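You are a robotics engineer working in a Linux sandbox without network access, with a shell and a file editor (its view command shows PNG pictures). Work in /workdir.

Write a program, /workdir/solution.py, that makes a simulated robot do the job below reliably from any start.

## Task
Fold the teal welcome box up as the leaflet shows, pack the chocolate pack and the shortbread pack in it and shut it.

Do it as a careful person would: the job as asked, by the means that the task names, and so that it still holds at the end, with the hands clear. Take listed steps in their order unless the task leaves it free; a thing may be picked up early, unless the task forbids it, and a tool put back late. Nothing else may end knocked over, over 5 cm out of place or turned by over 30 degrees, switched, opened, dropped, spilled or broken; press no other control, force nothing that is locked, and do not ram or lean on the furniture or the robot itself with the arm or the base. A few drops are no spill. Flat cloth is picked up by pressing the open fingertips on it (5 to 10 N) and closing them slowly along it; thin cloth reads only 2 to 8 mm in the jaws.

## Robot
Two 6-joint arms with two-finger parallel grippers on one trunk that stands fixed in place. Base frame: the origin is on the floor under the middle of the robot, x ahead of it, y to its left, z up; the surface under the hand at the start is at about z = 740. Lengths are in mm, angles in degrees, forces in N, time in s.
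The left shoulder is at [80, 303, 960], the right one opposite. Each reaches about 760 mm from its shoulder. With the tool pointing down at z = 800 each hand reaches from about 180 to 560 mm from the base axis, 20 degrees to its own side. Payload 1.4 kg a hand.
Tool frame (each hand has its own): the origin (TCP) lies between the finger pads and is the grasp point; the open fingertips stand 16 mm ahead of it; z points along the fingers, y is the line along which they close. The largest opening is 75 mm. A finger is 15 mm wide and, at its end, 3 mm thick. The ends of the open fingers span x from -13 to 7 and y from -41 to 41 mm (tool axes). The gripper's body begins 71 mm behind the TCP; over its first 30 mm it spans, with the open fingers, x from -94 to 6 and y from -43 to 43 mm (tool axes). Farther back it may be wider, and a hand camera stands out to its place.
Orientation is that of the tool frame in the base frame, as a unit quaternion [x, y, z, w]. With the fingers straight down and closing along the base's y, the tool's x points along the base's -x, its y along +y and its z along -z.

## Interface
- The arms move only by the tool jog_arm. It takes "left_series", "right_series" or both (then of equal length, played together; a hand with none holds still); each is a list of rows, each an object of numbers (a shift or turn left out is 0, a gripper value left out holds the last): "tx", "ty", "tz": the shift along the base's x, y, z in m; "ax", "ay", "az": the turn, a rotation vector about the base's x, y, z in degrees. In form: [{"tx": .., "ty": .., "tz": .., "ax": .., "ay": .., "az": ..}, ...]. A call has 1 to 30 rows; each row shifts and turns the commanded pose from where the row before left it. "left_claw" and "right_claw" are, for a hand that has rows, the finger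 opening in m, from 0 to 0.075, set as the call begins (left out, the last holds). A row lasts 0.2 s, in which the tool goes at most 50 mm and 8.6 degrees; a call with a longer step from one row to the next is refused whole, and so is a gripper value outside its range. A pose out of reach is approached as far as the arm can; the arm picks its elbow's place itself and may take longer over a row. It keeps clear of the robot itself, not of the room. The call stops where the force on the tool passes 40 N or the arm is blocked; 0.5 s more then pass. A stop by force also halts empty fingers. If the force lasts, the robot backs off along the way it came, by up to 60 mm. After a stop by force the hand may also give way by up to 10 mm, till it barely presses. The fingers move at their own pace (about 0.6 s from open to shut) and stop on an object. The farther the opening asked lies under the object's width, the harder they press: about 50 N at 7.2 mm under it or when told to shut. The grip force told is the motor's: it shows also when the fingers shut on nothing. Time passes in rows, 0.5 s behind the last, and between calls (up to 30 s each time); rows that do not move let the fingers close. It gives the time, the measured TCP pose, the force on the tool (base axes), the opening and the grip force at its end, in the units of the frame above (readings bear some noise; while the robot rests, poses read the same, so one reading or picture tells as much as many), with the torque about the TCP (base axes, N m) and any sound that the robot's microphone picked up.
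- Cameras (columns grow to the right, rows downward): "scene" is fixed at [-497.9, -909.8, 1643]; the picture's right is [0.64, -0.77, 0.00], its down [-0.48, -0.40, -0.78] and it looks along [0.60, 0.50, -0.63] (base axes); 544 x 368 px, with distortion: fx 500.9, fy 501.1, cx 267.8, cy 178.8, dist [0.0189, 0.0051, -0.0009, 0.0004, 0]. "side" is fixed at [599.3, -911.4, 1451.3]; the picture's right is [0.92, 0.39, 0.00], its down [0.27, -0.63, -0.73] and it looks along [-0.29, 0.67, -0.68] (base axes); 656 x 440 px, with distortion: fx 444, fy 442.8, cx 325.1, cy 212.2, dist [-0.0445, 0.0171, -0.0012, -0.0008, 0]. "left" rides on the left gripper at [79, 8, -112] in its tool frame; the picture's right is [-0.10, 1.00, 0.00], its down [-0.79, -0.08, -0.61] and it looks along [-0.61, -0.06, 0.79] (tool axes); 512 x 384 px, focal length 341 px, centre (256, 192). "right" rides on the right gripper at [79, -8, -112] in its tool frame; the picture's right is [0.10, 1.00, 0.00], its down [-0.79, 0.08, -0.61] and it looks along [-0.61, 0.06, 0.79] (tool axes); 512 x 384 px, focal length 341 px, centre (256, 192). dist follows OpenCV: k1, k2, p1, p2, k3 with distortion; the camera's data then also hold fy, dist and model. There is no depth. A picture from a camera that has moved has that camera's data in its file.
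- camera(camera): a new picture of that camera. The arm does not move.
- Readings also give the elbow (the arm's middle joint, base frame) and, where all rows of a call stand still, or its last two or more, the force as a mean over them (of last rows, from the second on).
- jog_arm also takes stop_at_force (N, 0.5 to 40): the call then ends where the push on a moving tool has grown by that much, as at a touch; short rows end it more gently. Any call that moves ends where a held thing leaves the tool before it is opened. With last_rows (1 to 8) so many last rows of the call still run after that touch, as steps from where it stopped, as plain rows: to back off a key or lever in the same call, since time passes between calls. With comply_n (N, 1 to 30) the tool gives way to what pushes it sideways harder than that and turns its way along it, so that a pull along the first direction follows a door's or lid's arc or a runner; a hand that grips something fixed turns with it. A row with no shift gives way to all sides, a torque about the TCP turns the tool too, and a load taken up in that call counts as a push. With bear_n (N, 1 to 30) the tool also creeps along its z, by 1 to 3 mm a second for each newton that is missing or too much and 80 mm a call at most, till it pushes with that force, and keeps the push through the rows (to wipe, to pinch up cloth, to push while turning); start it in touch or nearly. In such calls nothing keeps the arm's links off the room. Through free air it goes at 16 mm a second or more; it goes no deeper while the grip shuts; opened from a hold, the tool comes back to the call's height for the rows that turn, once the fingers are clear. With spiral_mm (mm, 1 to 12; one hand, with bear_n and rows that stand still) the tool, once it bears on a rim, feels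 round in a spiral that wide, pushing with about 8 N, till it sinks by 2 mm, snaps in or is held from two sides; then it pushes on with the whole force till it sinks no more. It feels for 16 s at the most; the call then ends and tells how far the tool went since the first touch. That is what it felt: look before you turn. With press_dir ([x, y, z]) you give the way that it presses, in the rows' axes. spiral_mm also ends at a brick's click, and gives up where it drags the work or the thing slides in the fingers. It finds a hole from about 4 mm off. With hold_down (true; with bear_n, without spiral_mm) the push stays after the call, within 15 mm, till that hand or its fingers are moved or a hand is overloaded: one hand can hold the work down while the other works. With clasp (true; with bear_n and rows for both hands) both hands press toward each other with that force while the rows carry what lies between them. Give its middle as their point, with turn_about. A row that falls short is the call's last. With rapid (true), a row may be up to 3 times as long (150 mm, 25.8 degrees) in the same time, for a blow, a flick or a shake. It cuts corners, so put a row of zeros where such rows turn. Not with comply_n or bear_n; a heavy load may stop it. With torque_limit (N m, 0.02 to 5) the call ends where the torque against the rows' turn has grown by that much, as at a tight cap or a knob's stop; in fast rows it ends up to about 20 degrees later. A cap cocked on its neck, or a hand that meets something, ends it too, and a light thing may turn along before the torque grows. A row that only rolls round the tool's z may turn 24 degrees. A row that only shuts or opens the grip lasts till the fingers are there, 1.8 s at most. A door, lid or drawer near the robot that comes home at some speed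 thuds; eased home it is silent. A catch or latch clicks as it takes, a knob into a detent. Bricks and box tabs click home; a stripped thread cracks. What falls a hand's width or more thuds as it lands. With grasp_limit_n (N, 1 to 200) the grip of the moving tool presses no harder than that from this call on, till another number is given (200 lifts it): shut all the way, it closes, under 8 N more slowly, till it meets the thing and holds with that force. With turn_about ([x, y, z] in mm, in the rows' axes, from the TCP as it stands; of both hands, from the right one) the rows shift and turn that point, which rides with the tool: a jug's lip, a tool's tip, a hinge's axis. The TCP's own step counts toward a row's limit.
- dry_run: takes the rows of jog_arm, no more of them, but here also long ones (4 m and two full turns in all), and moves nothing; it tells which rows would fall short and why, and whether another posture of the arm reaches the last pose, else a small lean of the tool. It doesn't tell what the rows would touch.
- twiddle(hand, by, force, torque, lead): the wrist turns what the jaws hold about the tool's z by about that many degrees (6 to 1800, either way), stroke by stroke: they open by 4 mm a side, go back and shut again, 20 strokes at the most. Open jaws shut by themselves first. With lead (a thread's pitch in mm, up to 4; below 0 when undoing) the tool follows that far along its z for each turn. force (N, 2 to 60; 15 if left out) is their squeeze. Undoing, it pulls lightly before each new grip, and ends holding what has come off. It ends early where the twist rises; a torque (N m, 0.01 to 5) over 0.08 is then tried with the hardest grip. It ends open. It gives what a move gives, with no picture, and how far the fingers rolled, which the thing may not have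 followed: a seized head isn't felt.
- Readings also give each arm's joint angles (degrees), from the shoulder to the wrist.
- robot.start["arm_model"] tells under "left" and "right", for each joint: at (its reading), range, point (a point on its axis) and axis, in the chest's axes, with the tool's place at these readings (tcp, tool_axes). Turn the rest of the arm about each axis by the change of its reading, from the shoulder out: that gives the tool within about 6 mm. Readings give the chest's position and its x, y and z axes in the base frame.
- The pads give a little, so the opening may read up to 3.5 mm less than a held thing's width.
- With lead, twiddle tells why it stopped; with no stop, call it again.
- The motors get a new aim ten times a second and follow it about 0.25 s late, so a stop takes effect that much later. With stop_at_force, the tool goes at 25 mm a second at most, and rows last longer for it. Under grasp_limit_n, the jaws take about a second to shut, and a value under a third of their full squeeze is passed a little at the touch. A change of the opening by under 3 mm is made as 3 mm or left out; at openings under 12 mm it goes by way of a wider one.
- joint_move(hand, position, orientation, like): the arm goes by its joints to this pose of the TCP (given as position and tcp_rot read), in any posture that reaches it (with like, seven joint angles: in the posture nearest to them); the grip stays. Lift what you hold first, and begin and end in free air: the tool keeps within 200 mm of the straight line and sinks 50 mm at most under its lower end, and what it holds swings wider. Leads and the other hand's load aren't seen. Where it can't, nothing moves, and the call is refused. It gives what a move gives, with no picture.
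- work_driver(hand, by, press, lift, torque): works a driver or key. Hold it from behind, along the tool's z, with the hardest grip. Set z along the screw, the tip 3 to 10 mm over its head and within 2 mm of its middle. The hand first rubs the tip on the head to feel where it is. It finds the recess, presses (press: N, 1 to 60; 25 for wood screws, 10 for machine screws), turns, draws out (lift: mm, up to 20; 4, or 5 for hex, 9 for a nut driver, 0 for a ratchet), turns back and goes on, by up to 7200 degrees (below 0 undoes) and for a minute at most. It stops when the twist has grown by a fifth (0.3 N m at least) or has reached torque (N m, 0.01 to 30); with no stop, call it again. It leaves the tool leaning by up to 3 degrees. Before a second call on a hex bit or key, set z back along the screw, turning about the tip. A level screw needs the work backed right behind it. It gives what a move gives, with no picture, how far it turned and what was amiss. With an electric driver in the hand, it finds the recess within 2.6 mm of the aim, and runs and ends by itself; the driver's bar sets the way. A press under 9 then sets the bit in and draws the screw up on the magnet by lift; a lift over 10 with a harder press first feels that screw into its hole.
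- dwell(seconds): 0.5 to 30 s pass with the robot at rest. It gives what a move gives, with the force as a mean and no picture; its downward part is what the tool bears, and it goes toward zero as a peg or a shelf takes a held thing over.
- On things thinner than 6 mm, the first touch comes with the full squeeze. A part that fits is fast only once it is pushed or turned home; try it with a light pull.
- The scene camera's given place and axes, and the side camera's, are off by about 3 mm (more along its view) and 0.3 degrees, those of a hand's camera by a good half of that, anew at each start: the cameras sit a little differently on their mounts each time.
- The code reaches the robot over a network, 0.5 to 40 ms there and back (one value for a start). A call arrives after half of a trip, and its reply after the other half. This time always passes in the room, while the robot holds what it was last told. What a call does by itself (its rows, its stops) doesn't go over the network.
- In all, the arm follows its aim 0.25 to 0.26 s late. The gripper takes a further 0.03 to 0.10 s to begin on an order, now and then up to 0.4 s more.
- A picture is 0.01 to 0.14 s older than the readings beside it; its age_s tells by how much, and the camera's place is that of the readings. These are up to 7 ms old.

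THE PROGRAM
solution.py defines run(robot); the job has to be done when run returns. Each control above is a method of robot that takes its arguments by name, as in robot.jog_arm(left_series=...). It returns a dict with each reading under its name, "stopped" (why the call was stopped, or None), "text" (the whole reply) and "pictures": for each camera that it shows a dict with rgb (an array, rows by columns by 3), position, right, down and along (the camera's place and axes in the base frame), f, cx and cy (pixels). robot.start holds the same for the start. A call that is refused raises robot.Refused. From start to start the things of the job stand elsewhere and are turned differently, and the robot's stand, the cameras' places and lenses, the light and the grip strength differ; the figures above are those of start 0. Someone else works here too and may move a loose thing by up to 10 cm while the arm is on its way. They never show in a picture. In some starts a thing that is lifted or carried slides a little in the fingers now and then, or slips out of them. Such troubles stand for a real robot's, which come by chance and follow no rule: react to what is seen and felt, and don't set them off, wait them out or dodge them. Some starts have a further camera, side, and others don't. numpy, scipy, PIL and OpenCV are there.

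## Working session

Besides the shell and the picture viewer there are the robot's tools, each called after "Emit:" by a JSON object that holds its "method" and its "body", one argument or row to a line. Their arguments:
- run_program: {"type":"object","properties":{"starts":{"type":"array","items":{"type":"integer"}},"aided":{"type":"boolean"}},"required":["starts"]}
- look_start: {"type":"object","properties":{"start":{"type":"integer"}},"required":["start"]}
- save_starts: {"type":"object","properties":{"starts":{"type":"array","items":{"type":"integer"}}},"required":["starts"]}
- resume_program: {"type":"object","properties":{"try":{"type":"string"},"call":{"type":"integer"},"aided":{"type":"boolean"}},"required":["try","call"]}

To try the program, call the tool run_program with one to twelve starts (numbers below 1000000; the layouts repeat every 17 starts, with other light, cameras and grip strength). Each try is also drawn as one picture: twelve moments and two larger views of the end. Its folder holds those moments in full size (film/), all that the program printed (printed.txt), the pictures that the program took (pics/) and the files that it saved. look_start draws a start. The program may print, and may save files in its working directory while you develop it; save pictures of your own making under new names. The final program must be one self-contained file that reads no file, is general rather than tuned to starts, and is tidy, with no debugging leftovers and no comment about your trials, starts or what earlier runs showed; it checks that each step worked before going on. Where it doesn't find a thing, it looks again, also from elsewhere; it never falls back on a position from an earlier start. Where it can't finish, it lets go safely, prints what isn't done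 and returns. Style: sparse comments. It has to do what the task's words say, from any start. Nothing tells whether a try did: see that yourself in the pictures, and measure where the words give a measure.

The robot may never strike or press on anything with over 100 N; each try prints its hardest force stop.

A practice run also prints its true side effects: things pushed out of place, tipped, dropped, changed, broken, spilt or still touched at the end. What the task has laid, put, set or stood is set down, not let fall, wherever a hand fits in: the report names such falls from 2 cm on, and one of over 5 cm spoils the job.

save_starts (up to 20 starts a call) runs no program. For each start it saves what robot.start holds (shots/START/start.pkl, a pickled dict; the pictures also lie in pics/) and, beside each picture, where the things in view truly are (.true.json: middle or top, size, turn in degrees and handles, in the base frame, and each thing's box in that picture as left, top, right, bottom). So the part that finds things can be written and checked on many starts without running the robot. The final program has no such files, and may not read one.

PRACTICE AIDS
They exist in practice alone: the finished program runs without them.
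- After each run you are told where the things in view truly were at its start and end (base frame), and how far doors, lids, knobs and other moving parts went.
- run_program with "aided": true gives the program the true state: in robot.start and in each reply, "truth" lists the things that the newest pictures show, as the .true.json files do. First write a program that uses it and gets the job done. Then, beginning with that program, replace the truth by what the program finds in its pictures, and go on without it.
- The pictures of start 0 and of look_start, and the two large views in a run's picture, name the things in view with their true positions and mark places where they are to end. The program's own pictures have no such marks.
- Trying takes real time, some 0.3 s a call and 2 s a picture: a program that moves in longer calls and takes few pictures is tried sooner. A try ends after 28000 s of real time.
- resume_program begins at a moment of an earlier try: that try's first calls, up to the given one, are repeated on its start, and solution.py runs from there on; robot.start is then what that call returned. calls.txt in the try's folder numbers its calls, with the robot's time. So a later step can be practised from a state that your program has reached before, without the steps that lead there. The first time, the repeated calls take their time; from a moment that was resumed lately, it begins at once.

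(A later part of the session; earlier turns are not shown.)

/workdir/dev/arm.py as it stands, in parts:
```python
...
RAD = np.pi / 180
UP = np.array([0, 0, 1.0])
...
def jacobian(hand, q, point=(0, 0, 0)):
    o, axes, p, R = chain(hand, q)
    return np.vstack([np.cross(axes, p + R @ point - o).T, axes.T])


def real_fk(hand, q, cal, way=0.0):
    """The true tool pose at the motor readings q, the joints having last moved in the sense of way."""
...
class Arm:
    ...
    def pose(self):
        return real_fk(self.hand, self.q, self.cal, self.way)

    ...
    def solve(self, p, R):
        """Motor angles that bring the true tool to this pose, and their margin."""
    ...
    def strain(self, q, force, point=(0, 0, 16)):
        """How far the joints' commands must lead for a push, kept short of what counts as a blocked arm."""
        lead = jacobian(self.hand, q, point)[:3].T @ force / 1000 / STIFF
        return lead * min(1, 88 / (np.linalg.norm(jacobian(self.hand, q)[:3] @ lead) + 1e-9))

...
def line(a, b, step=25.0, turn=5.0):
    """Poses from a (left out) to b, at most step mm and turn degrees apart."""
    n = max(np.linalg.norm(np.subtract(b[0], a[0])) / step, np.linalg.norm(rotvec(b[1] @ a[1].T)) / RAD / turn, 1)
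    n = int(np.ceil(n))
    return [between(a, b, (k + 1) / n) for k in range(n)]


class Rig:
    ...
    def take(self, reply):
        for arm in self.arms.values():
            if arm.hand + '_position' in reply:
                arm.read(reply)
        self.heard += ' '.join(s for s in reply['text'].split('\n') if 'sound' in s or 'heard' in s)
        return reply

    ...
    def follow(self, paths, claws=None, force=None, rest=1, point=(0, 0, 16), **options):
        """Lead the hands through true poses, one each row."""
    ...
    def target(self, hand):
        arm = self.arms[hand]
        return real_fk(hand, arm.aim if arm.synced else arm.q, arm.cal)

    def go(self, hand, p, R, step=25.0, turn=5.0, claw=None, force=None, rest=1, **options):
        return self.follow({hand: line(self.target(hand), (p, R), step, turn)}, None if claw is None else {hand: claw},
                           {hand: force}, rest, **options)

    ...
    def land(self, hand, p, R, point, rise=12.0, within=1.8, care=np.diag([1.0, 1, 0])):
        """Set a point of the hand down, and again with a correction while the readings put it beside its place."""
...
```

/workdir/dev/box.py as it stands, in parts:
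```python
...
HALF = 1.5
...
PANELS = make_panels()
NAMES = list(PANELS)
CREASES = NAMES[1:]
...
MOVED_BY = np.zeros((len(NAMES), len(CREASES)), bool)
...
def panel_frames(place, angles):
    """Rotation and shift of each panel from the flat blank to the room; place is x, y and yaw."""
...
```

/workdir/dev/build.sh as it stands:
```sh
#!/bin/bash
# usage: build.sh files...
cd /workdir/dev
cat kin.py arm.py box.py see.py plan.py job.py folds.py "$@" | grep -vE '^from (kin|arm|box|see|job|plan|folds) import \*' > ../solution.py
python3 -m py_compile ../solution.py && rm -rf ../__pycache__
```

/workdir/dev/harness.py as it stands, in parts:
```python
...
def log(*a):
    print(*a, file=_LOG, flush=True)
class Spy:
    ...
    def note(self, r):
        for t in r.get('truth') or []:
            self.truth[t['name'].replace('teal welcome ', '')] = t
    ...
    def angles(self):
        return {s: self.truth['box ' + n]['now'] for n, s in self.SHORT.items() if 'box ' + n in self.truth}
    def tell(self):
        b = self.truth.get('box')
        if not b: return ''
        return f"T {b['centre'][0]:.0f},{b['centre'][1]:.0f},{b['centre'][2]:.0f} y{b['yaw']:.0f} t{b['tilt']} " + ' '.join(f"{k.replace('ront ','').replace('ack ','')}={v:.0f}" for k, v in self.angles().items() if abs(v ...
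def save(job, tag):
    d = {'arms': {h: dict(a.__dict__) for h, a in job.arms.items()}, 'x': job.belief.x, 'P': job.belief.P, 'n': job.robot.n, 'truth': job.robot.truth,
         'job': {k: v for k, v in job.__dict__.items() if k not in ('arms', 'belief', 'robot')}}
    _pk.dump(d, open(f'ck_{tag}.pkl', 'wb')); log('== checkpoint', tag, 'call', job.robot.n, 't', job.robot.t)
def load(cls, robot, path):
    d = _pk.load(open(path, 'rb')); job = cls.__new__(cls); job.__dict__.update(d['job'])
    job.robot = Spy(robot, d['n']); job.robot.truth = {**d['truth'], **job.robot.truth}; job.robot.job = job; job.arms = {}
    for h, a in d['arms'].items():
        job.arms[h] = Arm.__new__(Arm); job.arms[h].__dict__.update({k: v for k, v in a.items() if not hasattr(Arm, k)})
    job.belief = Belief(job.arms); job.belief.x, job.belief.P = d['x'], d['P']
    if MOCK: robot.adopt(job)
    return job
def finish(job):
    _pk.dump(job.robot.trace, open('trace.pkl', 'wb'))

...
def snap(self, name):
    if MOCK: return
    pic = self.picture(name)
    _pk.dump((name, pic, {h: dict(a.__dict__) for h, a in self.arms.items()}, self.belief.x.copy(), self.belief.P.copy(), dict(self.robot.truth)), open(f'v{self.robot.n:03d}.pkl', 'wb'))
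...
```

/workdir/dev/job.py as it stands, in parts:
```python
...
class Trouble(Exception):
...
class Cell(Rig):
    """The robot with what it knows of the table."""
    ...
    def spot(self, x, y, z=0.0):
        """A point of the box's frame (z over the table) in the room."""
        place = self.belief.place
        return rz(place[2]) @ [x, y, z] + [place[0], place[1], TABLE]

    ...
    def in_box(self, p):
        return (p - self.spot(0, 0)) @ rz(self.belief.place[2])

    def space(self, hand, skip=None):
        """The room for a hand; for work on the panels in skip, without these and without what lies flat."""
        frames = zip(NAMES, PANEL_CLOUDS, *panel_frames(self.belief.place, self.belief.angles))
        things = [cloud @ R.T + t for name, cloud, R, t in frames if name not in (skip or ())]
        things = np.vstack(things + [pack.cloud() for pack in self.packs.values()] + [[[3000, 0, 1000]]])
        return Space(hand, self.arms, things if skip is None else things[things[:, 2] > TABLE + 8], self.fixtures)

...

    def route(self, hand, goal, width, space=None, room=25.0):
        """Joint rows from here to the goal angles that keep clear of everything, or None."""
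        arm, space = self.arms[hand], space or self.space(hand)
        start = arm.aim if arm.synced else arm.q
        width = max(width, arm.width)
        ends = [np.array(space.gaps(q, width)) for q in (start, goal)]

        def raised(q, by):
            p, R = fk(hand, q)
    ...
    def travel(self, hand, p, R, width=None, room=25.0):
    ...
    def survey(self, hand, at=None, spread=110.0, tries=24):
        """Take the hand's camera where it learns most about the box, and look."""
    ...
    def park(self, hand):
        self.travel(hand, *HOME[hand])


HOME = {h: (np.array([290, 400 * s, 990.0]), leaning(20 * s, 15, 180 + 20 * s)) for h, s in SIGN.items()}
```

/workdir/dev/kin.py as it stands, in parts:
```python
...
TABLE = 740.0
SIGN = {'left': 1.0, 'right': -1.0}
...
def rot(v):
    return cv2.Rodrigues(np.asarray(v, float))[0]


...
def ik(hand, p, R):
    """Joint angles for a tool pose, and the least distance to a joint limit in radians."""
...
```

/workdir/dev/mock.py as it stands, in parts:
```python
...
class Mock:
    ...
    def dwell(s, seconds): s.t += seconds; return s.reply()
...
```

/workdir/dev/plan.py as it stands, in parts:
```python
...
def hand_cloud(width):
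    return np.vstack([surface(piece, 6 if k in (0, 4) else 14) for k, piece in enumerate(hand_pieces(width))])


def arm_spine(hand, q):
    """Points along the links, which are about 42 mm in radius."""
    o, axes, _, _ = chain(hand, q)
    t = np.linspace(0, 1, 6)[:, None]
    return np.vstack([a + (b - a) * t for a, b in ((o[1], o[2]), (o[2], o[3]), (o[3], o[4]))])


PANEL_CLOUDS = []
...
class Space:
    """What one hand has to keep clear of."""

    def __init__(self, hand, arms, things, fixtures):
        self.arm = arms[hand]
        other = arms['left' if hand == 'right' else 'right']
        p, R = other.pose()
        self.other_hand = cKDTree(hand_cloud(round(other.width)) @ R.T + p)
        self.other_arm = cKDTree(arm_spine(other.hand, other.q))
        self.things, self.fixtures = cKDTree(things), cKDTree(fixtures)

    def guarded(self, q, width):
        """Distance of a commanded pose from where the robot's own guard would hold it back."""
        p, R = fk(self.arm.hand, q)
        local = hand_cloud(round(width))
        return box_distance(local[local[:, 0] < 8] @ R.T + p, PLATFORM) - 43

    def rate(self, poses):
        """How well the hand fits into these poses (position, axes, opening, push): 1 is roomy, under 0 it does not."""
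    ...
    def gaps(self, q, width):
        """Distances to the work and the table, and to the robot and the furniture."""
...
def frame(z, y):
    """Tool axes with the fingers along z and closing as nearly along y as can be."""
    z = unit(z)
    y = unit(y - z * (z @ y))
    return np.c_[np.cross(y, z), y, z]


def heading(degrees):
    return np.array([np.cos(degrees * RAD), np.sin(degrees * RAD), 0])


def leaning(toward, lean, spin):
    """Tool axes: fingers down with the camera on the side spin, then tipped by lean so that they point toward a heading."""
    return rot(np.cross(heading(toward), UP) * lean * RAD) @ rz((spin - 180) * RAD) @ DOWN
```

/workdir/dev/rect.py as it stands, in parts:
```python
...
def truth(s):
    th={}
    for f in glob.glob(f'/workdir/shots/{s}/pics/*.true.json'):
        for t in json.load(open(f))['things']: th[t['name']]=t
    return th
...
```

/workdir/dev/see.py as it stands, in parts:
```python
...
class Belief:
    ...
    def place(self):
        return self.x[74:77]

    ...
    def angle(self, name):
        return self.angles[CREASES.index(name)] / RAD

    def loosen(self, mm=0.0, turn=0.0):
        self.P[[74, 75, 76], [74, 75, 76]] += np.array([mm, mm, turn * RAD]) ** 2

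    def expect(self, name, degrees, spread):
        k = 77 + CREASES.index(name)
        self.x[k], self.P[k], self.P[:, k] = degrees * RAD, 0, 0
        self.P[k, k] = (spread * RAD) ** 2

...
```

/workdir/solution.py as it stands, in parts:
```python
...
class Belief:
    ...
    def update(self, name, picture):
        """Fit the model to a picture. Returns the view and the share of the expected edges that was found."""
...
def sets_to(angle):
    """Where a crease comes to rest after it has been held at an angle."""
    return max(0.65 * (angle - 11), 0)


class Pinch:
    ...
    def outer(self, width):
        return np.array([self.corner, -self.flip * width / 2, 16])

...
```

View /workdir/runs/023_start10/film.png

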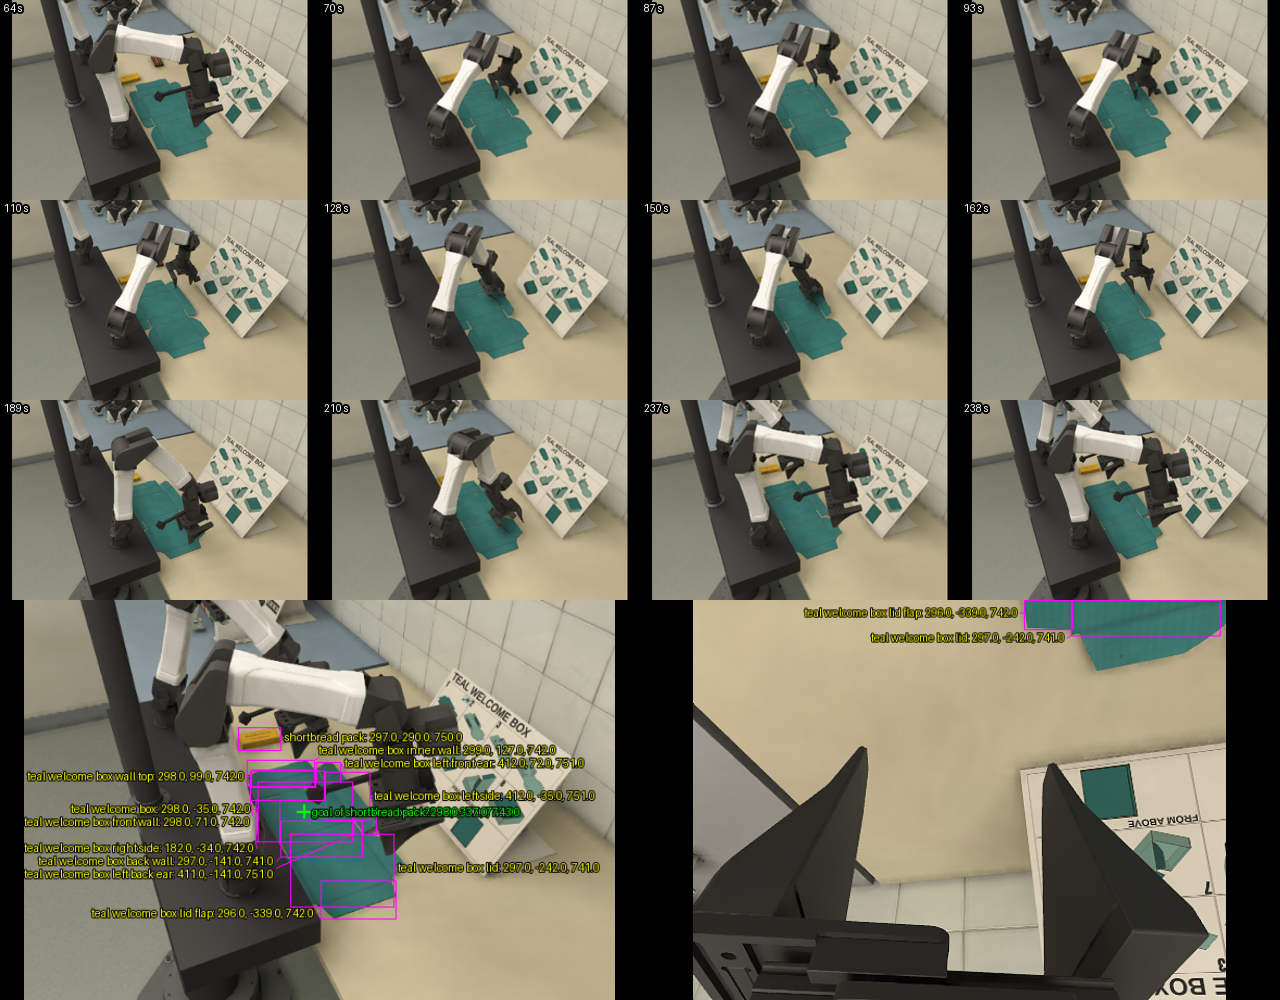

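```bash
cd /workdir/dev; cp folds.py old_folds.py; python3 - <<'E'
s=open('plan.py').read()
a=s.index("    def __init__(self, hand, arms, things, fixtures):"); b=s.index("    def guarded")
s=s[:a]+'''    def __init__(self, arm, other, postures, things, fixtures):
        """postures: the joint angles and openings that the other arm has or will have."""
        self.arm = arm
        poses = [(*real_fk(other.hand, q, other.cal), width) for q, width in postures]
        self.other_hand = cKDTree(np.vstack([hand_cloud(round(width)) @ R.T + p for p, R, width in poses]))
        self.other_arm = cKDTree(np.vstack([arm_spine(other.hand, q) for q, _ in postures]))
        self.things, self.fixtures = cKDTree(things), cKDTree(fixtures)

'''+s[b:]
open('plan.py','w').write(s)
s=open('job.py').read()
a=s.index("    def space(self, hand, skip=None):"); b=s.index("    def route(")
s=s[:a]+'''    def space(self, hand, skip=None, postures=None):
        """The room for a hand; for work on the panels in skip, without these and without what lies flat."""
        frames = zip(NAMES, PANEL_CLOUDS, *panel_frames(self.belief.place, self.belief.angles))
        things = [cloud @ R.T + t for name, cloud, R, t in frames if name not in (skip or ())]
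        things = np.vstack(things + [pack.cloud() for pack in self.packs.values()] + [[[3000, 0, 1000]]])
        other = self.arms[OTHER[hand]]
        return Space(self.arms[hand], other, postures or [(other.q, other.width)],
                     things if skip is None else things[things[:, 2] > TABLE + 8], self.fixtures)

    def choose(self, moves, skip, beside=None):
        """The moves that fit, best first, with the other hand parked or making the move beside."""
        spaces = {}
        for hand in {move.hand for move in moves}:
            other = self.arms[OTHER[hand]]
            poses = beside.outline() if beside else [(*HOME[other.hand], 75)]
            spaces[hand] = self.space(hand, skip, [(other.solve(*pose[:2])[0], pose[2]) for pose in poses])
        for move in moves:
            move.fit = spaces[move.hand].rate(move.outline())
        return sorted((move for move in moves if move.fit > 0), key=lambda move: move.cost - move.fit)

'''+s[b:]
s=s.replace("HOME = {h:","OTHER = {'left': 'right', 'right': 'left'}\nHOME = {h:")
open('job.py','w').write(s)
E
cat > folds.py <<'E'
from job import *

# ---------------------------------------------------------------- folding

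LENGTH = {'side': 49.2, 'inner': 48.1, 'flap': 40.8, 'wing': 40.8}
PLACES = {'side': (0, -35, 35), 'inner': (0, -15, 15), 'flap': (0, -40, 40), 'wing': (222, 205, 240)}
STIFFNESS = 90.0


def carried_by(name):
    return [n for n, moved in zip(NAMES, MOVED_BY[:, CREASES.index(name)]) if moved]


def sets_to(angle):
    """Where a crease comes to rest after it has been held at an angle."""
    return max(0.65 * (angle - 11), 0)


def swung(pose, origin, turn):
    R = rot(turn)
    return origin + R @ (pose[0] - origin), R @ pose[1]


def lowest_corner(R, ys):
    corners = np.array([(x, y, 16.0) for x in (-5, 6) for y in ys])
    return corners[(corners @ R[2]).argmin()]


def bearing(hand, p):
    return np.degrees(np.arctan2(p[1] - 300 * SIGN[hand], p[0] - 60))


def give(cell, hand, pose, push):
    """How far the arm yields to a push."""
    q = ik(hand, *pose)[0]
    return np.linalg.norm(jacobian(hand, q)[:3] @ cell.arms[hand].strain(q, push / 10)) * 10


class Hold:
    """Shut fingers pressing the card on the table."""
    push = -20 * UP

    def __init__(self, cell, hand, x, y, turn, lean, spin):
        self.hand, self.options = hand, (hand, x, y, turn, lean, spin)
        at = cell.spot(x, y, 2 * HALF)
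        ahead = bearing(hand, at)
        self.R = leaning(ahead + turn, lean, ahead + spin)
        self.tip = lowest_corner(self.R, (-3, 3))
        self.p = at - self.R @ self.tip
        self.cost = give(cell, hand, (self.p, self.R), self.push) / 300

    def outline(self):
        return [(self.p, self.R, 0, self.push), (self.p + 45 * UP, self.R, 0, 0 * UP)]


class Stroke:
    """The inner face of one finger takes a panel by its edge and turns it about its crease."""
    width, tilt = 50.0, 8 * RAD

    def __init__(self, cell, name, goal, hand, flip, lean, shift):
        self.hand, self.goal, self.options = hand, goal, (hand, flip, lean, shift)
        _, at, axis, _ = PANELS[name]
        self.length = LENGTH[name.strip('+-')]
        self.axis = cell.way(*axis)
        self.out = np.cross(UP, self.axis)
        self.origin = cell.spot(*(np.add(at, np.abs(axis) * shift)), HALF)
        self.up = np.cos(self.tilt) * UP + np.sin(self.tilt) * self.out
        self.R = frame(-self.up + np.tan(lean * RAD) * self.axis, -flip * np.cross(self.up, self.axis))
        self.tip = lowest_corner(self.R, [-flip * self.width / 2])
        self.cost = 0.04 * (shift != PLACES[name.strip('+-')][0]) + give(cell, hand, self.at(self.length, 0), -7 * self.out) / 300

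    def at(self, out, up):
        return self.origin + out * self.out + up * UP - self.R @ self.tip, self.R

    def radial(self, angle):
        return np.cos(angle * RAD) * self.out + np.sin(angle * RAD) * UP

    def touching(self, angle, depth):
        """The pose in which the panel's edge lies so far behind the fingertip, or past upright so far beyond it."""
        along = self.up if angle * RAD < np.pi / 2 - self.tilt else self.radial(angle)
        tip = self.length * self.radial(angle) - HALF * self.radial(angle + 90) - depth * along
        return self.origin + tip - self.R @ self.tip, self.R

    def read(self, arm):
        """Radius and angle of the fingertip about the crease."""
        p, R = arm.pose()
        tip = p + R @ self.tip - self.origin
        radius = np.hypot(tip @ self.out, tip[2])
        return radius, np.degrees(np.arctan2(tip[2], tip @ self.out) + HALF / radius)

    def outline(self):
        return [(*self.at(self.length + 8, -HALF), self.width, -3 * UP), (*self.touching(0, 0), self.width, -7 * self.out),
                (*self.touching(90, -25), self.width, 0 * UP), (*self.touching(self.goal, 14), self.width, 4 * self.radial(self.goal + 90))]


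class Drag:
    """Both open fingertips pressing on the card and taking it along."""

    def __init__(self, cell, place, hand, y, spin, lean):
        self.hand, self.options = hand, (hand, y, spin, lean)
        at, now = cell.spot(0, y, 2 * HALF), cell.belief.place
        across = heading(bearing(hand, at) + spin)
        self.R = frame(-UP + np.tan(lean * RAD) * np.cross(across, UP), across)
        self.tip = lowest_corner(self.R, [0])
        self.p, self.centre = at - self.R @ self.tip, cell.spot(0, 0)
        self.shift, self.turn = np.r_[place[:2] - now[:2], 0], (place[2] - now[2] + np.pi) % (2 * np.pi) - np.pi
        self.cost = 0.1 * (abs(y) != 106) + give(cell, hand, (self.p, self.R), -9 * UP) / 200

    def at(self, t, height=0.0):
        p, R = swung((self.p, self.R), self.centre, UP * self.turn * t)
        return p + self.shift * t + height * UP, R

    def outline(self):
        return [(*self.at(t, height), 75, -9 * UP * (height == 0)) for t, height in ((0, 40), (0, 0), (0.5, 0), (1, 0), (1, 40))]


class Folder(Cell):
    def wait(self, seconds):
        self.take(self.robot.dwell(seconds=seconds))

    def drag(self, place):
        moves = [Drag(self, place, hand, y, spin, lean) for hand in SIGN for y in (-106, 0, 106, 200)
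                 for spin in range(0, 360, 30) for lean in (-25, -10, 10, 25)]
        drag = self.choose(moves, ())[0]
        hand = drag.hand
        self.note('drag', None, drag.options)
        self.travel(hand, *drag.at(0, 25), 75)
        self.go(hand, *drag.at(0, -1), 8)
        way = drag.at(1)[0] - drag.p
        n = int(max(np.linalg.norm(way) / 10, abs(drag.turn) / RAD / 2)) + 2
        pull = 3 * way / (np.linalg.norm(way) + 3)
        self.follow({hand: [(*drag.at(0), -9 * UP)] * 2 + [(*drag.at(k / n), pull - 9 * UP) for k in range(n + 1)] + [(*drag.at(1), -9 * UP)]},
                    point=drag.tip)
        self.follow({hand: [drag.at(1, height) for height in (2, 12, 25, 40)]})
        self.belief.place[:] += [*drag.shift[:2], drag.turn]
        self.belief.loosen(6, 4)
        return hand

    def pair(self, moves, skip, spots):
        """The best move together with the other hand's hold on one of the spots."""
        best = (-np.inf, None, None)
        for move in self.choose(moves, skip)[:5]:
            holds = self.choose([Hold(self, OTHER[move.hand], x, y, turn, lean, spin) for x, y in spots for turn in (-30, 0, 30)
                                 for lean in (20, 40) for spin in (0, 90, 180, 270)], (), move)
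            if holds:
                best = max(best, (min(move.fit, holds[0].fit) - move.cost - holds[0].cost, move, holds[0]), key=lambda b: b[0])
                if holds[0].fit >= move.fit:
                    break
        if best[1] is None:
            raise Trouble('there is no room for both hands')
        self.note('pair', None, best[1].options, round(best[1].fit, 2), best[2].options, round(best[2].fit, 2))
        return best[1:]

    def hold(self, hold):
        hand = hold.hand
        self.travel(hand, hold.p + 30 * UP, hold.R, 0)
        self.go(hand, hold.p - UP, hold.R, 8)
        self.follow({hand: [(hold.p - UP, hold.R, share * hold.push) for share in (0.25, 0.5, 0.75, 1)]}, point=hold.tip)

    def unhold(self, hold):
        self.follow({hold.hand: [(hold.p, hold.R, share * hold.push) for share in (0.6, 0.3, 0)] +
                     [(hold.p + height * UP, hold.R) for height in (10, 25, 45)]}, point=hold.tip)

    def crank(self, stroke, top=50.0, force=7.0):
        """Carry a flat panel up by the friction on its edge and let its crease set. Returns whether the edge was held."""
        hand, length = stroke.hand, stroke.length
        self.land(hand, *stroke.at(length + 6, -HALF), stroke.tip, within=2.5, care=np.outer(stroke.out, stroke.out))
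        self.note('land', stroke)
        self.follow({hand: [(*stroke.at(length + gap, -2.5), -3 * UP - share * force * stroke.out)
                            for gap, share in ((6, 0), (3, 0.3), (0, 0.5), (0, 0.75), (0, 1))]}, point=stroke.tip)
        self.note('push', stroke)
        self.follow({hand: [(*stroke.touching(a, 0), -force * stroke.radial(a)) for a in np.linspace(0, top, 12)]}, point=stroke.tip)
        self.note('up', stroke)
        held = stroke.read(self.arms[hand])[0] > length - 7
        if held:
            self.wait(6)
            self.note('held', stroke)
        self.follow({hand: [(*stroke.touching(top, 0), -0.5 * force * stroke.radial(top)), stroke.touching(top, 0)] +
                     line(stroke.touching(top, 0), stroke.at(length + 12, 30), 10)}, point=stroke.tip)
        return held

    def sweep(self, stroke, rest, depth=14.0):
        """Turn a raised panel over from below and hold it there till its crease has set."""
        hand, goal = stroke.hand, stroke.goal
        radius = stroke.length - depth

        def step(a, share=1.0):
            return (*stroke.touching(a, depth), share * STIFFNESS * (a - rest) * RAD / radius * stroke.radial(min(a, 180) + 90))
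        first = max(rest, np.degrees(np.arcsin((depth + 2) / stroke.length)))
        self.go(hand, *stroke.at(stroke.length + 10, 2), 10, rest=0)
        self.follow({hand: line(self.target(hand), stroke.touching(first, depth), 6) + [step(a, 0.7) for a in np.arange(first, goal, 7)] + [step(goal, 0.7)]},
                    point=stroke.tip)
        aim = goal
        for _ in range(2):
            self.wait(3)
            self.note('over', stroke)
            aim += np.clip(goal - stroke.read(self.arms[hand])[1], -15, 15)
            self.follow({hand: [step(aim, 0.7)]}, point=stroke.tip)
        self.wait(6)
        self.note('held', stroke)
        back = sets_to(goal) - 15
        self.follow({hand: [stroke.touching(a, depth) for a in np.linspace(goal, back, 7)] +
                     line(stroke.touching(back, depth), stroke.at(20, stroke.length + 25), 15)})
E
cat > xb.py <<'E'
def _note(self, tag, P=None, *more):
    s = ''
    if isinstance(P, Stroke):
        A = self.arms[P.hand]; p, R = A.pose(); d = p + R @ P.tip - P.origin
        s = f"uz {np.array([d @ P.out, d[2]])} ra {np.array(P.read(A))} F {np.array([A.force @ P.out, A.force[2]])}"
    elif P in SIGN:
        A = self.arms[P]; p, R = A.pose(); s = f'tip {self.in_box(p + 16 * R[:, 2])} w {A.width} F {A.force}'
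    log(self.robot.n, tag, s, *more, self.robot.tell())
Cell.note = _note
def tell_belief(J, guess={}):
    if MOCK:
        for n, a in guess.items(): J.belief.expect(n, a, 1.5)
        return
    J.snap('scene')
    for n, a in J.robot.angles().items(): J.belief.expect(n, a, 1.5)
    b = J.robot.truth['box']; d = np.array(b['centre'][:2]) - J.belief.place[:2]
    J.belief.place[:2] += d; J.belief.place[2] = b['yaw'] * RAD; J.belief.loosen(2, 1)
E
cat > x7.py <<'E'
def panel(J, name, goal, spots):
    moves = [Stroke(J, name, goal, h, f, l, s) for h in SIGN for f in (1, -1) for l in (-28, -12, 12, 28) for s in PLACES[name.strip('+-')]]
    S, H = J.pair(moves, carried_by(name), spots)
    J.hold(H); J.note('hold', H.hand)
    J.travel(S.hand, *S.at(S.length + 6, 25), S.width)
    for k in range(3):
        if J.crank(S): break
    J.note('free', S)
    J.sweep(S, 22); J.note('free', S)
    J.unhold(H); tell_belief(J, {name: sets_to(goal)}); J.park(H.hand); J.park(S.hand)
def run(robot):
    J = load(Folder, robot, '/workdir/runs/008_start10/ck_cal.pkl'); robot = J.robot
    try:
        h = J.drag(np.array([390, -25, np.pi])); J.note('dragged'); tell_belief(J); J.survey(h); J.park(h); save(J, 'placed')
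        panel(J, 'side-', 136, [(60, 0), (50, -40), (50, 40)])
        panel(J, 'side+', 136, [(-45, 0), (-45, -40), (-45, 40)])
        save(J, 'sides')
    finally: finish(J)
E
./build.sh harness.py xb.py x7.py && python3 mock.py; grep -E 'pair|drag' /tmp/mock/log.txt
```

```text
mock calls 27 sim 66 real 6
28 drag  ('right', 106, 60, -10) T 354,-43,741 y177 t0 
32 dragged  T 354,-43,741 y177 t0 
34 pair  ('right', 1, -28, 35) 0.13 ('left', 50, -40, -30, 20, 270) 1 T 354,-43,741 y177 t0 Traceback (most recent call last):
  File "/workdir/dev/mock.py", line 23, in <module>
    try: G['run'](m)
         ~~~~~~~~^^^
  File "/workdir/solution.py", line 1322, in run
    panel(J, 'side+', 136, [(-45, 0), (-45, -40), (-45, 40)])
    ~~~~~^^^^^^^^^^^^^^^^^^^^^^^^^^^^^^^^^^^^^^^^^^^^^^^^^^^^
  File "/workdir/solution.py", line 1309, in panel
    S, H = J.pair(moves, carried_by(name), spots)
           ~~~~~~^^^^^^^^^^^^^^^^^^^^^^^^^^^^^^^^
  File "/workdir/solution.py", line 1176, in pair
    raise Trouble('there is no room for both hands')
<run_path>.Trouble: there is no room for both hands
```

```bash
cd /workdir/dev; cat > off.py <<'E'
# offline access to a checkpoint
import os, runpy, numpy as np
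os.environ['MOCK'] = '1'; os.makedirs('/tmp/mock', exist_ok=True); os.chdir('/tmp/mock')
G = runpy.run_path('/workdir/solution.py'); G = G['run'].__globals__; globals().update({k: v for k, v in G.items() if not k.startswith('__')})
class R0:
    start = {}; Refused = Exception
    def adopt(s, j): pass
def ck(path, cls=None): return load(cls or Folder, R0(), '/workdir/runs/' + path)
def marks(J, moves, skip, beside=None, n=6):
    out = []
    for m in moves:
        other = J.arms[OTHER[m.hand]]
        poses = beside.outline() if beside else [(*HOME[other.hand], 75)]
        S = J.space(m.hand, skip, [(other.solve(*p[:2])[0], p[2]) for p in poses]); S.marks = np.full(4, -9.)
        f = S.rate(m.outline()); out.append((f - m.cost, m.options, round(f, 2), round(m.cost, 2), np.round(S.marks, 2).tolist()))
    for o in sorted(out, key=lambda o: -o[0])[:n]: print(*o[1:])
E
cat > o2.py <<'E'
from off import *
J = ck('008_start10/ck_cal.pkl')
print(J.fixtures.min(0), J.fixtures.max(0))
for x in (375, 390, 425):
    J.belief.place[:] = x, -25, np.pi
    for name in ('side-', 'side+'):
        print(x, name)
        marks(J, [Stroke(J, name, 136, h, f, l, s) for h in SIGN for f in (1, -1) for l in (-28, -12, 12, 28) for s in PLACES['side']], carried_by(name), n=4)
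E
python3 o2.py
```

```text
[ 555. -400.  740.] [ 742.2   35.  1000. ]
375 side-
('right', 1, -28, 35) 0.65 0.23 [0.95, 2.41, 0.65, 8.9]
('right', 1, -28, 0) 0.52 0.19 [0.52, 2.41, 0.66, 8.92]
('left', -1, 28, -35) 0.47 0.23 [0.47, 2.41, 0.65, 9.0]
('right', -1, -28, 35) 0.05 0.21 [0.05, 0.87, 0.12, 8.89]
375 side+
('right', -1, -28, 0) 0.23 0.11 [0.23, 0.87, 0.75, 0.29]
('right', -1, -28, 35) 0.26 0.15 [0.68, 0.87, 0.73, 0.26]
('right', -1, -12, 0) 0.18 0.12 [1.56, 1.83, 0.69, 0.18]
('right', -1, -12, -35) 0.2 0.16 [1.21, 1.83, 0.71, 0.2]
390 side-
('right', 1, -28, 35) 0.13 0.23 [0.43, 2.41, 0.13, 9.66]
('right', 1, -28, 0) 0.02 0.19 [0.02, 2.41, 0.1, 9.68]
('right', -1, -28, 35) -0.34 0.2 [0.1, 0.87, -0.34, 9.63]
('left', -1, -28, 0) -1.0 0.12 [-9.0, -9.0, -9.0, -9.0]
390 side+
('right', -1, -12, 0) 0.93 0.13 [1.51, 1.83, 1.3, 0.93]
('right', -1, -12, -35) 0.96 0.17 [1.15, 1.83, 1.32, 0.96]
('right', -1, -12, 35) 0.91 0.17 [1.81, 1.83, 1.28, 0.91]
('right', -1, 12, 0) 0.85 0.15 [2.82, 2.63, 1.33, 0.85]
425 side-
('right', -1, -28, 35) -0.33 0.2 [0.11, 0.87, -0.33, 11.38]
('left', -1, -28, 0) -1.0 0.12 [-9.0, -9.0, -9.0, -9.0]
('right', 1, 28, 0) -1.0 0.12 [-9.0, -9.0, -9.0, -9.0]
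('left', -1, -12, 0) -1.0 0.15 [-9.0, -9.0, -9.0, -9.0]
425 side+
('right', -1, -12, 0) 1 0.13 [1.37, 1.83, 2.4, 2.69]
('left', 1, -12, 0) 1 0.16 [2.91, 2.63, 2.21, 1.93]
('right', -1, 12, 0) 1 0.16 [3.03, 2.63, 2.4, 2.6]
('left', 1, 12, -35) 1 0.17 [1.29, 1.83, 2.4, 2.41]
```

```bash
cd /workdir/dev; cat > o2.py <<'E'
from off import *
J = ck('008_start10/ck_cal.pkl')
J.belief.place[:] = 390, -25, np.pi; J.belief.expect('side-', 81, 1)
for o in (('right', -1, -12, 0), ('right', -1, 12, 0), ('right', -1, 12, 35),('right', -1, 28, 35)):
    S = Stroke(J, 'side+', 136, *o); print(o, S.R.round(2).tolist())
    marks(J, [Hold(J, 'left', x, y, t, l, s) for x, y in ((-45, 0), (-45, -40), (0, -60), (-50, -60)) for t in (-30, 0, 30) for l in (20, 40) for s in (0, 90, 180, 270)], (), S, n=4)
E
python3 o2.py
```

```text
('right', -1, -12, 0) [[-0.03, -0.99, 0.14], [-0.98, 0.0, -0.21], [0.21, -0.14, -0.97]]
('left', -50, -60, -30, 40, 180) -0.36 0.42 [3.53, 1.25, -0.36, 8.26]
('left', -45, -40, -30, 20, 270) -0.69 0.38 [1.98, 0.42, -0.69, 8.55]
('left', -50, -60, -30, 20, 180) -0.97 0.3 [3.01, 0.63, -0.97, 9.22]
('left', -50, -60, -30, 20, 270) -0.92 0.37 [1.99, 0.35, -0.92, 8.61]
('right', -1, 12, 0) [[0.03, -0.99, 0.14], [-0.98, 0.0, 0.21], [-0.21, -0.14, -0.97]]
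('left', -50, -60, -30, 20, 180) -0.06 0.3 [3.01, 0.63, -0.06, 9.22]
('left', -45, -40, -30, 20, 180) -0.18 0.31 [2.71, 0.99, -0.18, 9.05]
('left', -50, -60, -30, 40, 180) -0.13 0.42 [3.53, 1.25, -0.13, 8.26]
('left', -45, -40, 0, 20, 180) -0.29 0.33 [3.13, 1.29, -0.29, 8.33]
('right', -1, 12, 35) [[0.03, -0.99, 0.14], [-0.98, 0.0, 0.21], [-0.21, -0.14, -0.97]]
('left', -50, -60, -30, 40, 180) 0.54 0.42 [3.53, 1.25, 0.54, 8.26]
('left', -50, -60, -30, 20, 180) 0.17 0.3 [3.01, 0.63, 0.17, 9.22]
('left', -45, -40, -30, 20, 180) -0.06 0.31 [2.71, 0.99, -0.06, 9.05]
('left', -50, -60, 0, 20, 180) -0.05 0.33 [3.43, 0.94, -0.05, 8.52]
('right', -1, 28, 35) [[0.07, -0.99, 0.12], [-0.88, 0.0, 0.47], [-0.46, -0.14, -0.87]]
('left', -50, -60, -30, 40, 180) 1 0.42 [3.53, 1.25, 1.61, 8.26]
('left', -45, -40, -30, 40, 180) 0.92 0.42 [3.69, 1.56, 0.92, 8.16]
('left', 0, -60, -30, 40, 180) 0.72 0.38 [2.86, 2.11, 0.72, 5.88]
('left', -50, -60, -30, 20, 180) 0.63 0.3 [3.01, 0.63, 1.05, 9.22]
```

```bash
cd /workdir/dev; python3 - <<'E'
s=open('folds.py').read()
a=s.index("    def pair(self"); b=s.index("    def hold(self")
s=s[:a]+'''    def pair(self, moves, skip, spots):
        """The best move together with the other hand's hold on one of the spots."""
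        moves = self.choose(moves, skip)[:14]
        holds = self.choose([Hold(self, hand, x, y, turn, lean, spin) for hand in {OTHER[move.hand] for move in moves}
                             for x, y in spots for turn in (-60, -30, 0, 30, 60) for lean in (20, 40) for spin in (90, 180, 270)], ())
        best = (-np.inf, None, None)
        for move in moves:
            space = self.beside(move)
            for hold in holds:
                if hold.hand != move.hand and min(move.fit, hold.fit) - move.cost - hold.cost > best[0]:
                    fit = min(move.fit, hold.fit, (space.gaps(space.arm.solve(hold.p, hold.R)[0], 0)[1] - 10) / 25)
                    if fit > 0:
                        best = max(best, (fit - move.cost - hold.cost, move, hold), key=lambda b: b[0])
        if best[1] is None:
            raise Trouble('there is no room for both hands')
        self.note('pair', None, best[1].options, round(best[1].fit, 2), best[2].options, round(best[0] + best[1].cost + best[2].cost, 2))
        return best[1:]

'''+s[b:]
open('folds.py','w').write(s)
s=open('job.py').read()
a=s.index("    def choose(self"); b=s.index("    def route(")
s=s[:a]+'''    def beside(self, move):
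        """The room for the other hand during a move."""
        arm = self.arms[move.hand]
        return self.space(OTHER[move.hand], (), [(arm.solve(*pose[:2])[0], pose[2]) for pose in move.outline()])

    def choose(self, moves, skip):
        """The moves that fit while the other hand is parked, best first. A move has a hand, an outline of poses and a cost."""
        spaces = {hand: self.space(hand, skip, [(ik(OTHER[hand], *HOME[OTHER[hand]])[0], 75)]) for hand in SIGN}
        for move in moves:
            move.fit = spaces[move.hand].rate(move.outline())
        return sorted((move for move in moves if move.fit > 0), key=lambda move: move.cost - move.fit)

'''+s[b:]
open('job.py','w').write(s)
E
sed -i 's/np.array(\[390, -25, np.pi\])/np.array([382, -10, np.pi])/; s/\[(-45, 0), (-45, -40), (-45, 40)\]/[(-45, -55), (-45, 55)]/; s/\[(60, 0), (50, -40), (50, 40)\]/[(60, 0), (60, -50), (60, 50)]/' x7.py
./build.sh harness.py xb.py x7.py && python3 mock.py; grep -E 'pair|drag' /tmp/mock/log.txt
```

```text
mock calls 48 sim 118 real 7
28 drag  ('right', 106, 60, -10) T 354,-43,741 y177 t0 
32 dragged  T 354,-43,741 y177 t0 
34 pair  ('left', -1, 28, -35) 0.41 ('right', 60, 50, 60, 20, 90) 0.41 T 354,-43,741 y177 t0 
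55 pair  ('right', -1, 28, 0) 0.36 ('left', -45, -55, -30, 20, 180) 0.36 T 354,-43,741 y177 t0 
```

Emit:
{"method": "resume_program", "body": {
  "try": "008_start10",
  "call": 28,
  "aided": true
}}

```text
start 10: the program crashed; ended at 156 s after 39 calls; force stops 0; side effects: none; picture: runs/024_start10/film.png
truly, at the start (base frame, mm): teal welcome box middle [354.0, -43.0, 741.0], turned 177.0 degrees; chocolate pack middle [479.0, 314.0, 749.0], turned 81.0 degrees; teal welcome box inside top [354.0, -45.0, 743.0], turned 177.0 degrees; shortbread pack middle [265.0, 203.0, 750.0], turned 0.0 degrees; teal welcome box right side middle [238.0, -37.0, 741.0], turned to 0.0 degrees (shut 90.0, open 0.0); teal welcome box inner wall middle [363.0, 118.0, 741.0], turned to 0.0 degrees (shut 90.0, open 0.0); teal welcome box right front ear middle [244.0, 70.0, 741.0], turned to -0.0 degrees (shut 90.0, open 0.0); teal welcome box wall top middle [362.0, 91.0, 741.0], turned to -0.0 degrees (shut 90.0, open 0.0); teal welcome box right back ear middle [232.0, -142.0, 741.0], turned to 0.0 degrees (shut 90.0, open 0.0); teal welcome box front wall middle [360.0, 63.0, 741.0], turned to -0.0 degrees (shut 90.0, open 0.0); teal welcome box back wall middle [348.0, -150.0, 741.0], turned to -0.0 degrees (shut 90.0, open 0.0); teal welcome box left side middle [470.0, -50.0, 741.0], turned to 0.0 degrees (shut 90.0, open 0.0); teal welcome box right lid wing middle [237.0, -248.0, 741.0], turned to 0.0 degrees (shut 90.0, open 0.0); teal welcome box left front ear middle [476.0, 57.0, 741.0], turned to -0.0 degrees (shut 90.0, open 0.0); teal welcome box left back ear middle [464.0, -155.0, 741.0], turned to 0.0 degrees (shut 90.0, open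 0.0); teal welcome box lid middle [342.0, -250.0, 741.0], turned to 0.0 degrees (shut 90.0, open 0.0)
truly, at the end (base frame, mm): teal welcome box middle [353.0, -27.0, 742.0], turned 168.0 degrees; chocolate pack middle [479.0, 314.0, 749.0], turned 81.0 degrees; teal welcome box inside top [353.0, -28.0, 743.0], turned 168.0 degrees; shortbread pack middle [265.0, 203.0, 750.0], turned 0.0 degrees; teal welcome box lid flap middle [292.0, -324.0, 741.0], turned to -0.0 degrees (shut 90.0, open 0.0); teal welcome box lid middle [311.0, -230.0, 741.0], turned to 0.0 degrees (shut 90.0, open 0.0); teal welcome box left lid wing middle [414.0, -254.0, 742.0], turned to 0.0 degrees (shut 90.0, open 0.0); teal welcome box right lid wing middle [207.0, -211.0, 742.0], turned to 0.1 degrees (shut 90.0, open 0.0); teal welcome box back wall middle [332.0, -131.0, 742.0], turned to -0.0 degrees (shut 90.0, open 0.0); teal welcome box inner wall middle [386.0, 132.0, 742.0], turned to -0.0 degrees (shut 90.0, open 0.0); teal welcome box left back ear middle [445.0, -153.0, 742.0], turned to 0.2 degrees (shut 90.0, open 0.0); teal welcome box right front ear middle [261.0, 102.0, 742.0], turned to 0.0 degrees (shut 90.0, open 0.0); teal welcome box wall top middle [380.0, 105.0, 742.0], turned to -0.0 degrees (shut 90.0, open 0.0); teal welcome box right back ear middle [218.0, -107.0, 742.0], turned to 0.2 degrees (shut 90.0, open 0.0); teal welcome box front wall middle [374.0, 78.0, 742.0], turned to 0.2 degrees (shut 90.0, open 0.0)
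truly, parts that move: teal welcome box right side turns from 90 (shut) to 0 (open) degrees: 0 at the start, 0 to 0.2 on the way, 0.2 at the end; teal welcome box inner wall turns from 90 (shut) to 0 (open) degrees: 0 at the start, 0 to 0 on the way, -0 at the end; teal welcome box right front ear turns from 90 (shut) to 0 (open) degrees: -0 at the start, -0 to -0 on the way, 0 at the end; teal welcome box wall top turns from 90 (shut) to 0 (open) degrees: -0 at the start, -0 to -0 on the way, -0 at the end; teal welcome box right back ear turns from 90 (shut) to 0 (open) degrees: 0 at the start, 0 to 0.2 on the way, 0.2 at the end; teal welcome box front wall turns from 90 (shut) to 0 (open) degrees: -0 at the start, -0 to 0.2 on the way, 0.2 at the end; teal welcome box back wall turns from 90 (shut) to 0 (open) degrees: -0 at the start, -0 to -0 on the way, -0 at the end; teal welcome box left side turns from 90 (shut) to 0 (open) degrees: 0 at the start, 0 to 1.4 on the way, 0.7 at the end
Traceback (most recent call last):
  File "solution.py", line 1326, in run
    panel(J, 'side+', 136, [(-45, -55), (-45, 55)])
    ~~~~~^^^^^^^^^^^^^^^^^^^^^^^^^^^^^^^^^^^^^^^^^^
  File "solution.py", line 1313, in panel
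    S, H = J.pair(moves, carried_by(name), spots)
           ~~~~~~^^^^^^^^^^^^^^^^^^^^^^^^^^^^^^^^
  File "solution.py", line 1180, in pair
    raise Trouble('there is no room for both hands')
<run_path>.Trouble: there is no room for both hands
```

```bash
cd /workdir/runs; cat $(ls -d * | tail -1)/log.txt | cut -c1-170
```

```text
28 drag  ('right', 106, 60, -10) T 354,-43,741 y177 t0 
32 dragged  T 376,-20,741 y178 t0 
look 35 right 1.0 [374.3 -16.4] 178.6  | T 376,-20,741 y178 t0 
== checkpoint placed call 36 t 80.2
36 pair  ('right', 1, -28, 35) 0.73 ('left', 60, -50, -60, 20, 270) 0.73 T 376,-20,741 y178 t0 
39 hold tip [ 67.8 -49.2  -0.9] w 0.0 F [ 1.1 -0.1 20.2] T 376,-20,741 y178 t0 
42 land uz [56.9 -2.1] ra [56.9 -0.6] F [1.2 4.8] T 376,-20,741 y178 t0 
43 push uz [53.1 -3.5] ra [53.3 -2.2] F [14.3  8.9] T 376,-20,741 y178 t0 
44 up uz [29.8 -1.7] ra [29.8 -0.4] F [16.2 -1.3] T 364,-23,741 y174 t0 
47 land uz [54.8 -2. ] ra [54.9 -0.5] F [-6.  6.] T 364,-23,741 y174 t0 side-=1
48 push uz [51.5 -3.5] ra [51.6 -2.2] F [13.5  8.3] T 364,-23,741 y174 t0 side-=1
49 up uz [24.9 -2. ] ra [25.  -1.1] F [14.4 -0.6] T 359,-24,741 y171 t0 side-=1
52 land uz [57.4 -1.3] ra [57.4  0.2] F [0.2 3.5] T 359,-24,741 y171 t0 side-=1
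53 push uz [53.1 -3.5] ra [53.2 -2.2] F [6.3 7. ] T 359,-24,741 y171 t0 side-=1
54 up uz [17.6 -1.7] ra [17.7 -0.6] F [15.4  1. ] T 353,-26,741 y168 t0 
55 free uz [60.2 31.5] ra [67.9 28.9] F [-16.2   0.5] T 353,-26,741 y168 t0 
58 over uz [-54.    5.5] ra [ 54.2 175.8] F [2.1 1.5] T 353,-26,741 y168 t0 
60 over uz [-41.7  18.5] ra [ 45.7 157.9] F [-7.6  0.9] T 353,-26,741 y168 t0 
62 held uz [-30.7  26.6] ra [ 40.6 141.2] F [-9.   1.3] T 353,-26,741 y168 t0 
63 free uz [21.  73.5] ra [76.5 75.2] F [-1.1 -4.6] T 353,-26,741 y168 t0 
```

```bash
cd /workdir/dev; python3 - <<'E'
s=open('folds.py').read()
a=s.index("    def crank(self"); b=s.index("    def sweep(self")
s=s[:a]+'''    def crank(self, stroke, top=40.0, force=5.5):
        """Carry a flat panel up by the friction on its edge and let its crease set. Returns the angle at which it was held."""
        hand, length = stroke.hand, stroke.length
        self.land(hand, *stroke.at(length + 6, -HALF), stroke.tip, within=2.5, care=np.outer(stroke.out, stroke.out))
        self.note('land', stroke)
        self.follow({hand: [(*stroke.at(length + gap, -2.5), -2 * UP - share * force * stroke.out)
                            for gap, share in ((6, 0), (3, 0.3), (0, 0.5), (0, 0.75), (0, 1))]}, point=stroke.tip)
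        self.note('push', stroke)
        for part in np.array_split(np.linspace(0, top, 16), 4):
            self.follow({hand: [(*stroke.touching(a, 0), -force * stroke.radial(a / 3)) for a in part]}, point=stroke.tip)
            self.note('up', stroke)
        radius, angle = stroke.read(self.arms[hand])
        held = radius > length - 7
        if held:
            self.wait(6)
            self.note('held', stroke)
        self.follow({hand: [(*stroke.touching(top, 0), -0.5 * force * stroke.radial(top / 3)), stroke.touching(top, 0)] +
                     line(stroke.touching(top, 0), stroke.at(length + 12, 30), 10)}, point=stroke.tip)
        return angle * held

'''+s[b:]
open('folds.py','w').write(s)
E
cat > x7.py <<'E'
def panel(J, name, goal, spots):
    moves = [Stroke(J, name, goal, h, f, l, s) for h in SIGN for f in (1, -1) for l in (-28, -12, 12, 28) for s in PLACES[name.strip('+-')]]
    S, H = J.pair(moves, carried_by(name), spots)
    J.hold(H); J.note('hold', H.hand)
    J.travel(S.hand, *S.at(S.length + 6, 25), S.width)
    for k in range(2):
        a = J.crank(S)
        if a > 20: break
    J.note('free', S)
    if a > 20: J.sweep(S, sets_to(a)); J.note('free', S)
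    J.unhold(H); tell_belief(J, {name: sets_to(goal)}); J.park(H.hand); J.park(S.hand)
def run(robot):
    J = load(Folder, robot, '/workdir/runs/024_start10/ck_placed.pkl'); robot = J.robot
    try:
        panel(J, 'side-', 136, [(60, 0), (60, -50), (60, 50)])
        h = J.drag(np.array([395, -10, np.pi])); J.note('dragged'); tell_belief(J); J.survey(h); J.park(h)
        panel(J, 'side+', 136, [(-45, -55), (-45, 55)])
        save(J, 'sides')
    except Trouble as e: log(e)
    finally: finish(J)
E
./build.sh harness.py xb.py x7.py && python3 mock.py; grep -E 'pair|drag' /tmp/mock/log.txt
```

```text
mock calls 54 sim 119 real 7
36 pair  ('right', 1, -28, 35) 0.73 ('left', 60, -50, -60, 20, 270) 0.73 T 376,-20,741 y178 t0 
60 drag  ('right', 106, 150, -10) T 376,-20,741 y178 t0 
64 dragged  T 376,-20,741 y178 t0 
66 pair  ('right', -1, 28, 35) 0.98 ('left', -45, -55, -30, 20, 180) 0.94 T 376,-20,741 y178 t0 
```

Emit:
{"method": "resume_program", "body": {
  "try": "024_start10",
  "call": 36,
  "aided": true
}}

```text
start 10: the program ran to its end; ended at 196 s after 58 calls; force stops 0; side effects: none; picture: runs/025_start10/film.png
truly, at the start (base frame, mm): teal welcome box middle [354.0, -43.0, 741.0], turned 177.0 degrees; chocolate pack middle [479.0, 314.0, 749.0], turned 81.0 degrees; teal welcome box inside top [354.0, -45.0, 743.0], turned 177.0 degrees; shortbread pack middle [265.0, 203.0, 750.0], turned 0.0 degrees; teal welcome box right side middle [238.0, -37.0, 741.0], turned to 0.0 degrees (shut 90.0, open 0.0); teal welcome box inner wall middle [363.0, 118.0, 741.0], turned to 0.0 degrees (shut 90.0, open 0.0); teal welcome box right front ear middle [244.0, 70.0, 741.0], turned to -0.0 degrees (shut 90.0, open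 0.0); teal welcome box wall top middle [362.0, 91.0, 741.0], turned to -0.0 degrees (shut 90.0, open 0.0); teal welcome box right back ear middle [232.0, -142.0, 741.0], turned to 0.0 degrees (shut 90.0, open 0.0); teal welcome box front wall middle [360.0, 63.0, 741.0], turned to -0.0 degrees (shut 90.0, open 0.0); teal welcome box back wall middle [348.0, -150.0, 741.0], turned to -0.0 degrees (shut 90.0, open 0.0); teal welcome box left side middle [470.0, -50.0, 741.0], turned to 0.0 degrees (shut 90.0, open 0.0); teal welcome box right lid wing middle [237.0, -248.0, 741.0], turned to 0.0 degrees (shut 90.0, open 0.0); teal welcome box left front ear middle [476.0, 57.0, 741.0], turned to -0.0 degrees (shut 90.0, open 0.0); teal welcome box left back ear middle [464.0, -155.0, 741.0], turned to 0.0 degrees (shut 90.0, open 0.0); teal welcome box lid middle [342.0, -250.0, 741.0], turned to 0.0 degrees (shut 90.0, open 0.0)
truly, at the end (base frame, mm): teal welcome box middle [390.0, -16.0, 741.0], turned 176.0 degrees; chocolate pack middle [479.0, 314.0, 749.0], turned 81.0 degrees; teal welcome box inside top [390.0, -18.0, 743.0], turned 176.0 degrees; shortbread pack middle [265.0, 203.0, 750.0], turned 0.0 degrees; teal welcome box lid flap middle [369.0, -319.0, 741.0], turned to 0.0 degrees (shut 90.0, open 0.0); teal welcome box right lid wing middle [270.0, -219.0, 742.0], turned to 0.1 degrees (shut 90.0, open 0.0); teal welcome box lid middle [376.0, -223.0, 742.0], turned to -0.0 degrees (shut 90.0, open 0.0); teal welcome box left lid wing middle [481.0, -233.0, 742.0], turned to 0.1 degrees (shut 90.0, open 0.0); teal welcome box inner wall middle [401.0, 145.0, 742.0], turned to -0.0 degrees (shut 90.0, open 0.0); teal welcome box right back ear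 middle [267.0, -114.0, 742.0], turned to 0.2 degrees (shut 90.0, open 0.0); teal welcome box back wall middle [383.0, -122.0, 742.0], turned to 0.0 degrees (shut 90.0, open 0.0); teal welcome box right front ear middle [282.0, 99.0, 742.0], turned to 0.0 degrees (shut 90.0, open 0.0); teal welcome box wall top middle [399.0, 118.0, 742.0], turned to -0.0 degrees (shut 90.0, open 0.0); teal welcome box front wall middle [397.0, 90.0, 742.0], turned to 0.0 degrees (shut 90.0, open 0.0); teal welcome box left back ear middle [498.0, -130.0, 742.0], turned to 0.2 degrees (shut 90.0, open 0.0)
truly, parts that move: teal welcome box right side turns from 90 (shut) to 0 (open) degrees: 0 at the start, 0 to 2.3 on the way, 0 at the end; teal welcome box inner wall turns from 90 (shut) to 0 (open) degrees: 0 at the start, 0 to 0 on the way, -0 at the end; teal welcome box right front ear turns from 90 (shut) to 0 (open) degrees: -0 at the start, -0 to -0 on the way, 0 at the end; teal welcome box wall top turns from 90 (shut) to 0 (open) degrees: -0 at the start, -0 to -0 on the way, -0 at the end; teal welcome box right back ear turns from 90 (shut) to 0 (open) degrees: 0 at the start, 0 to 0.2 on the way, 0.2 at the end; teal welcome box front wall turns from 90 (shut) to 0 (open) degrees: -0 at the start, -0 to -0 on the way, 0 at the end; teal welcome box back wall turns from 90 (shut) to 0 (open) degrees: -0 at the start, -0 to 0.1 on the way, 0 at the end; teal welcome box left side turns from 90 (shut) to 0 (open) degrees: 0 at the start, 0 to 7.4 on the way, 0.1 at the end
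```

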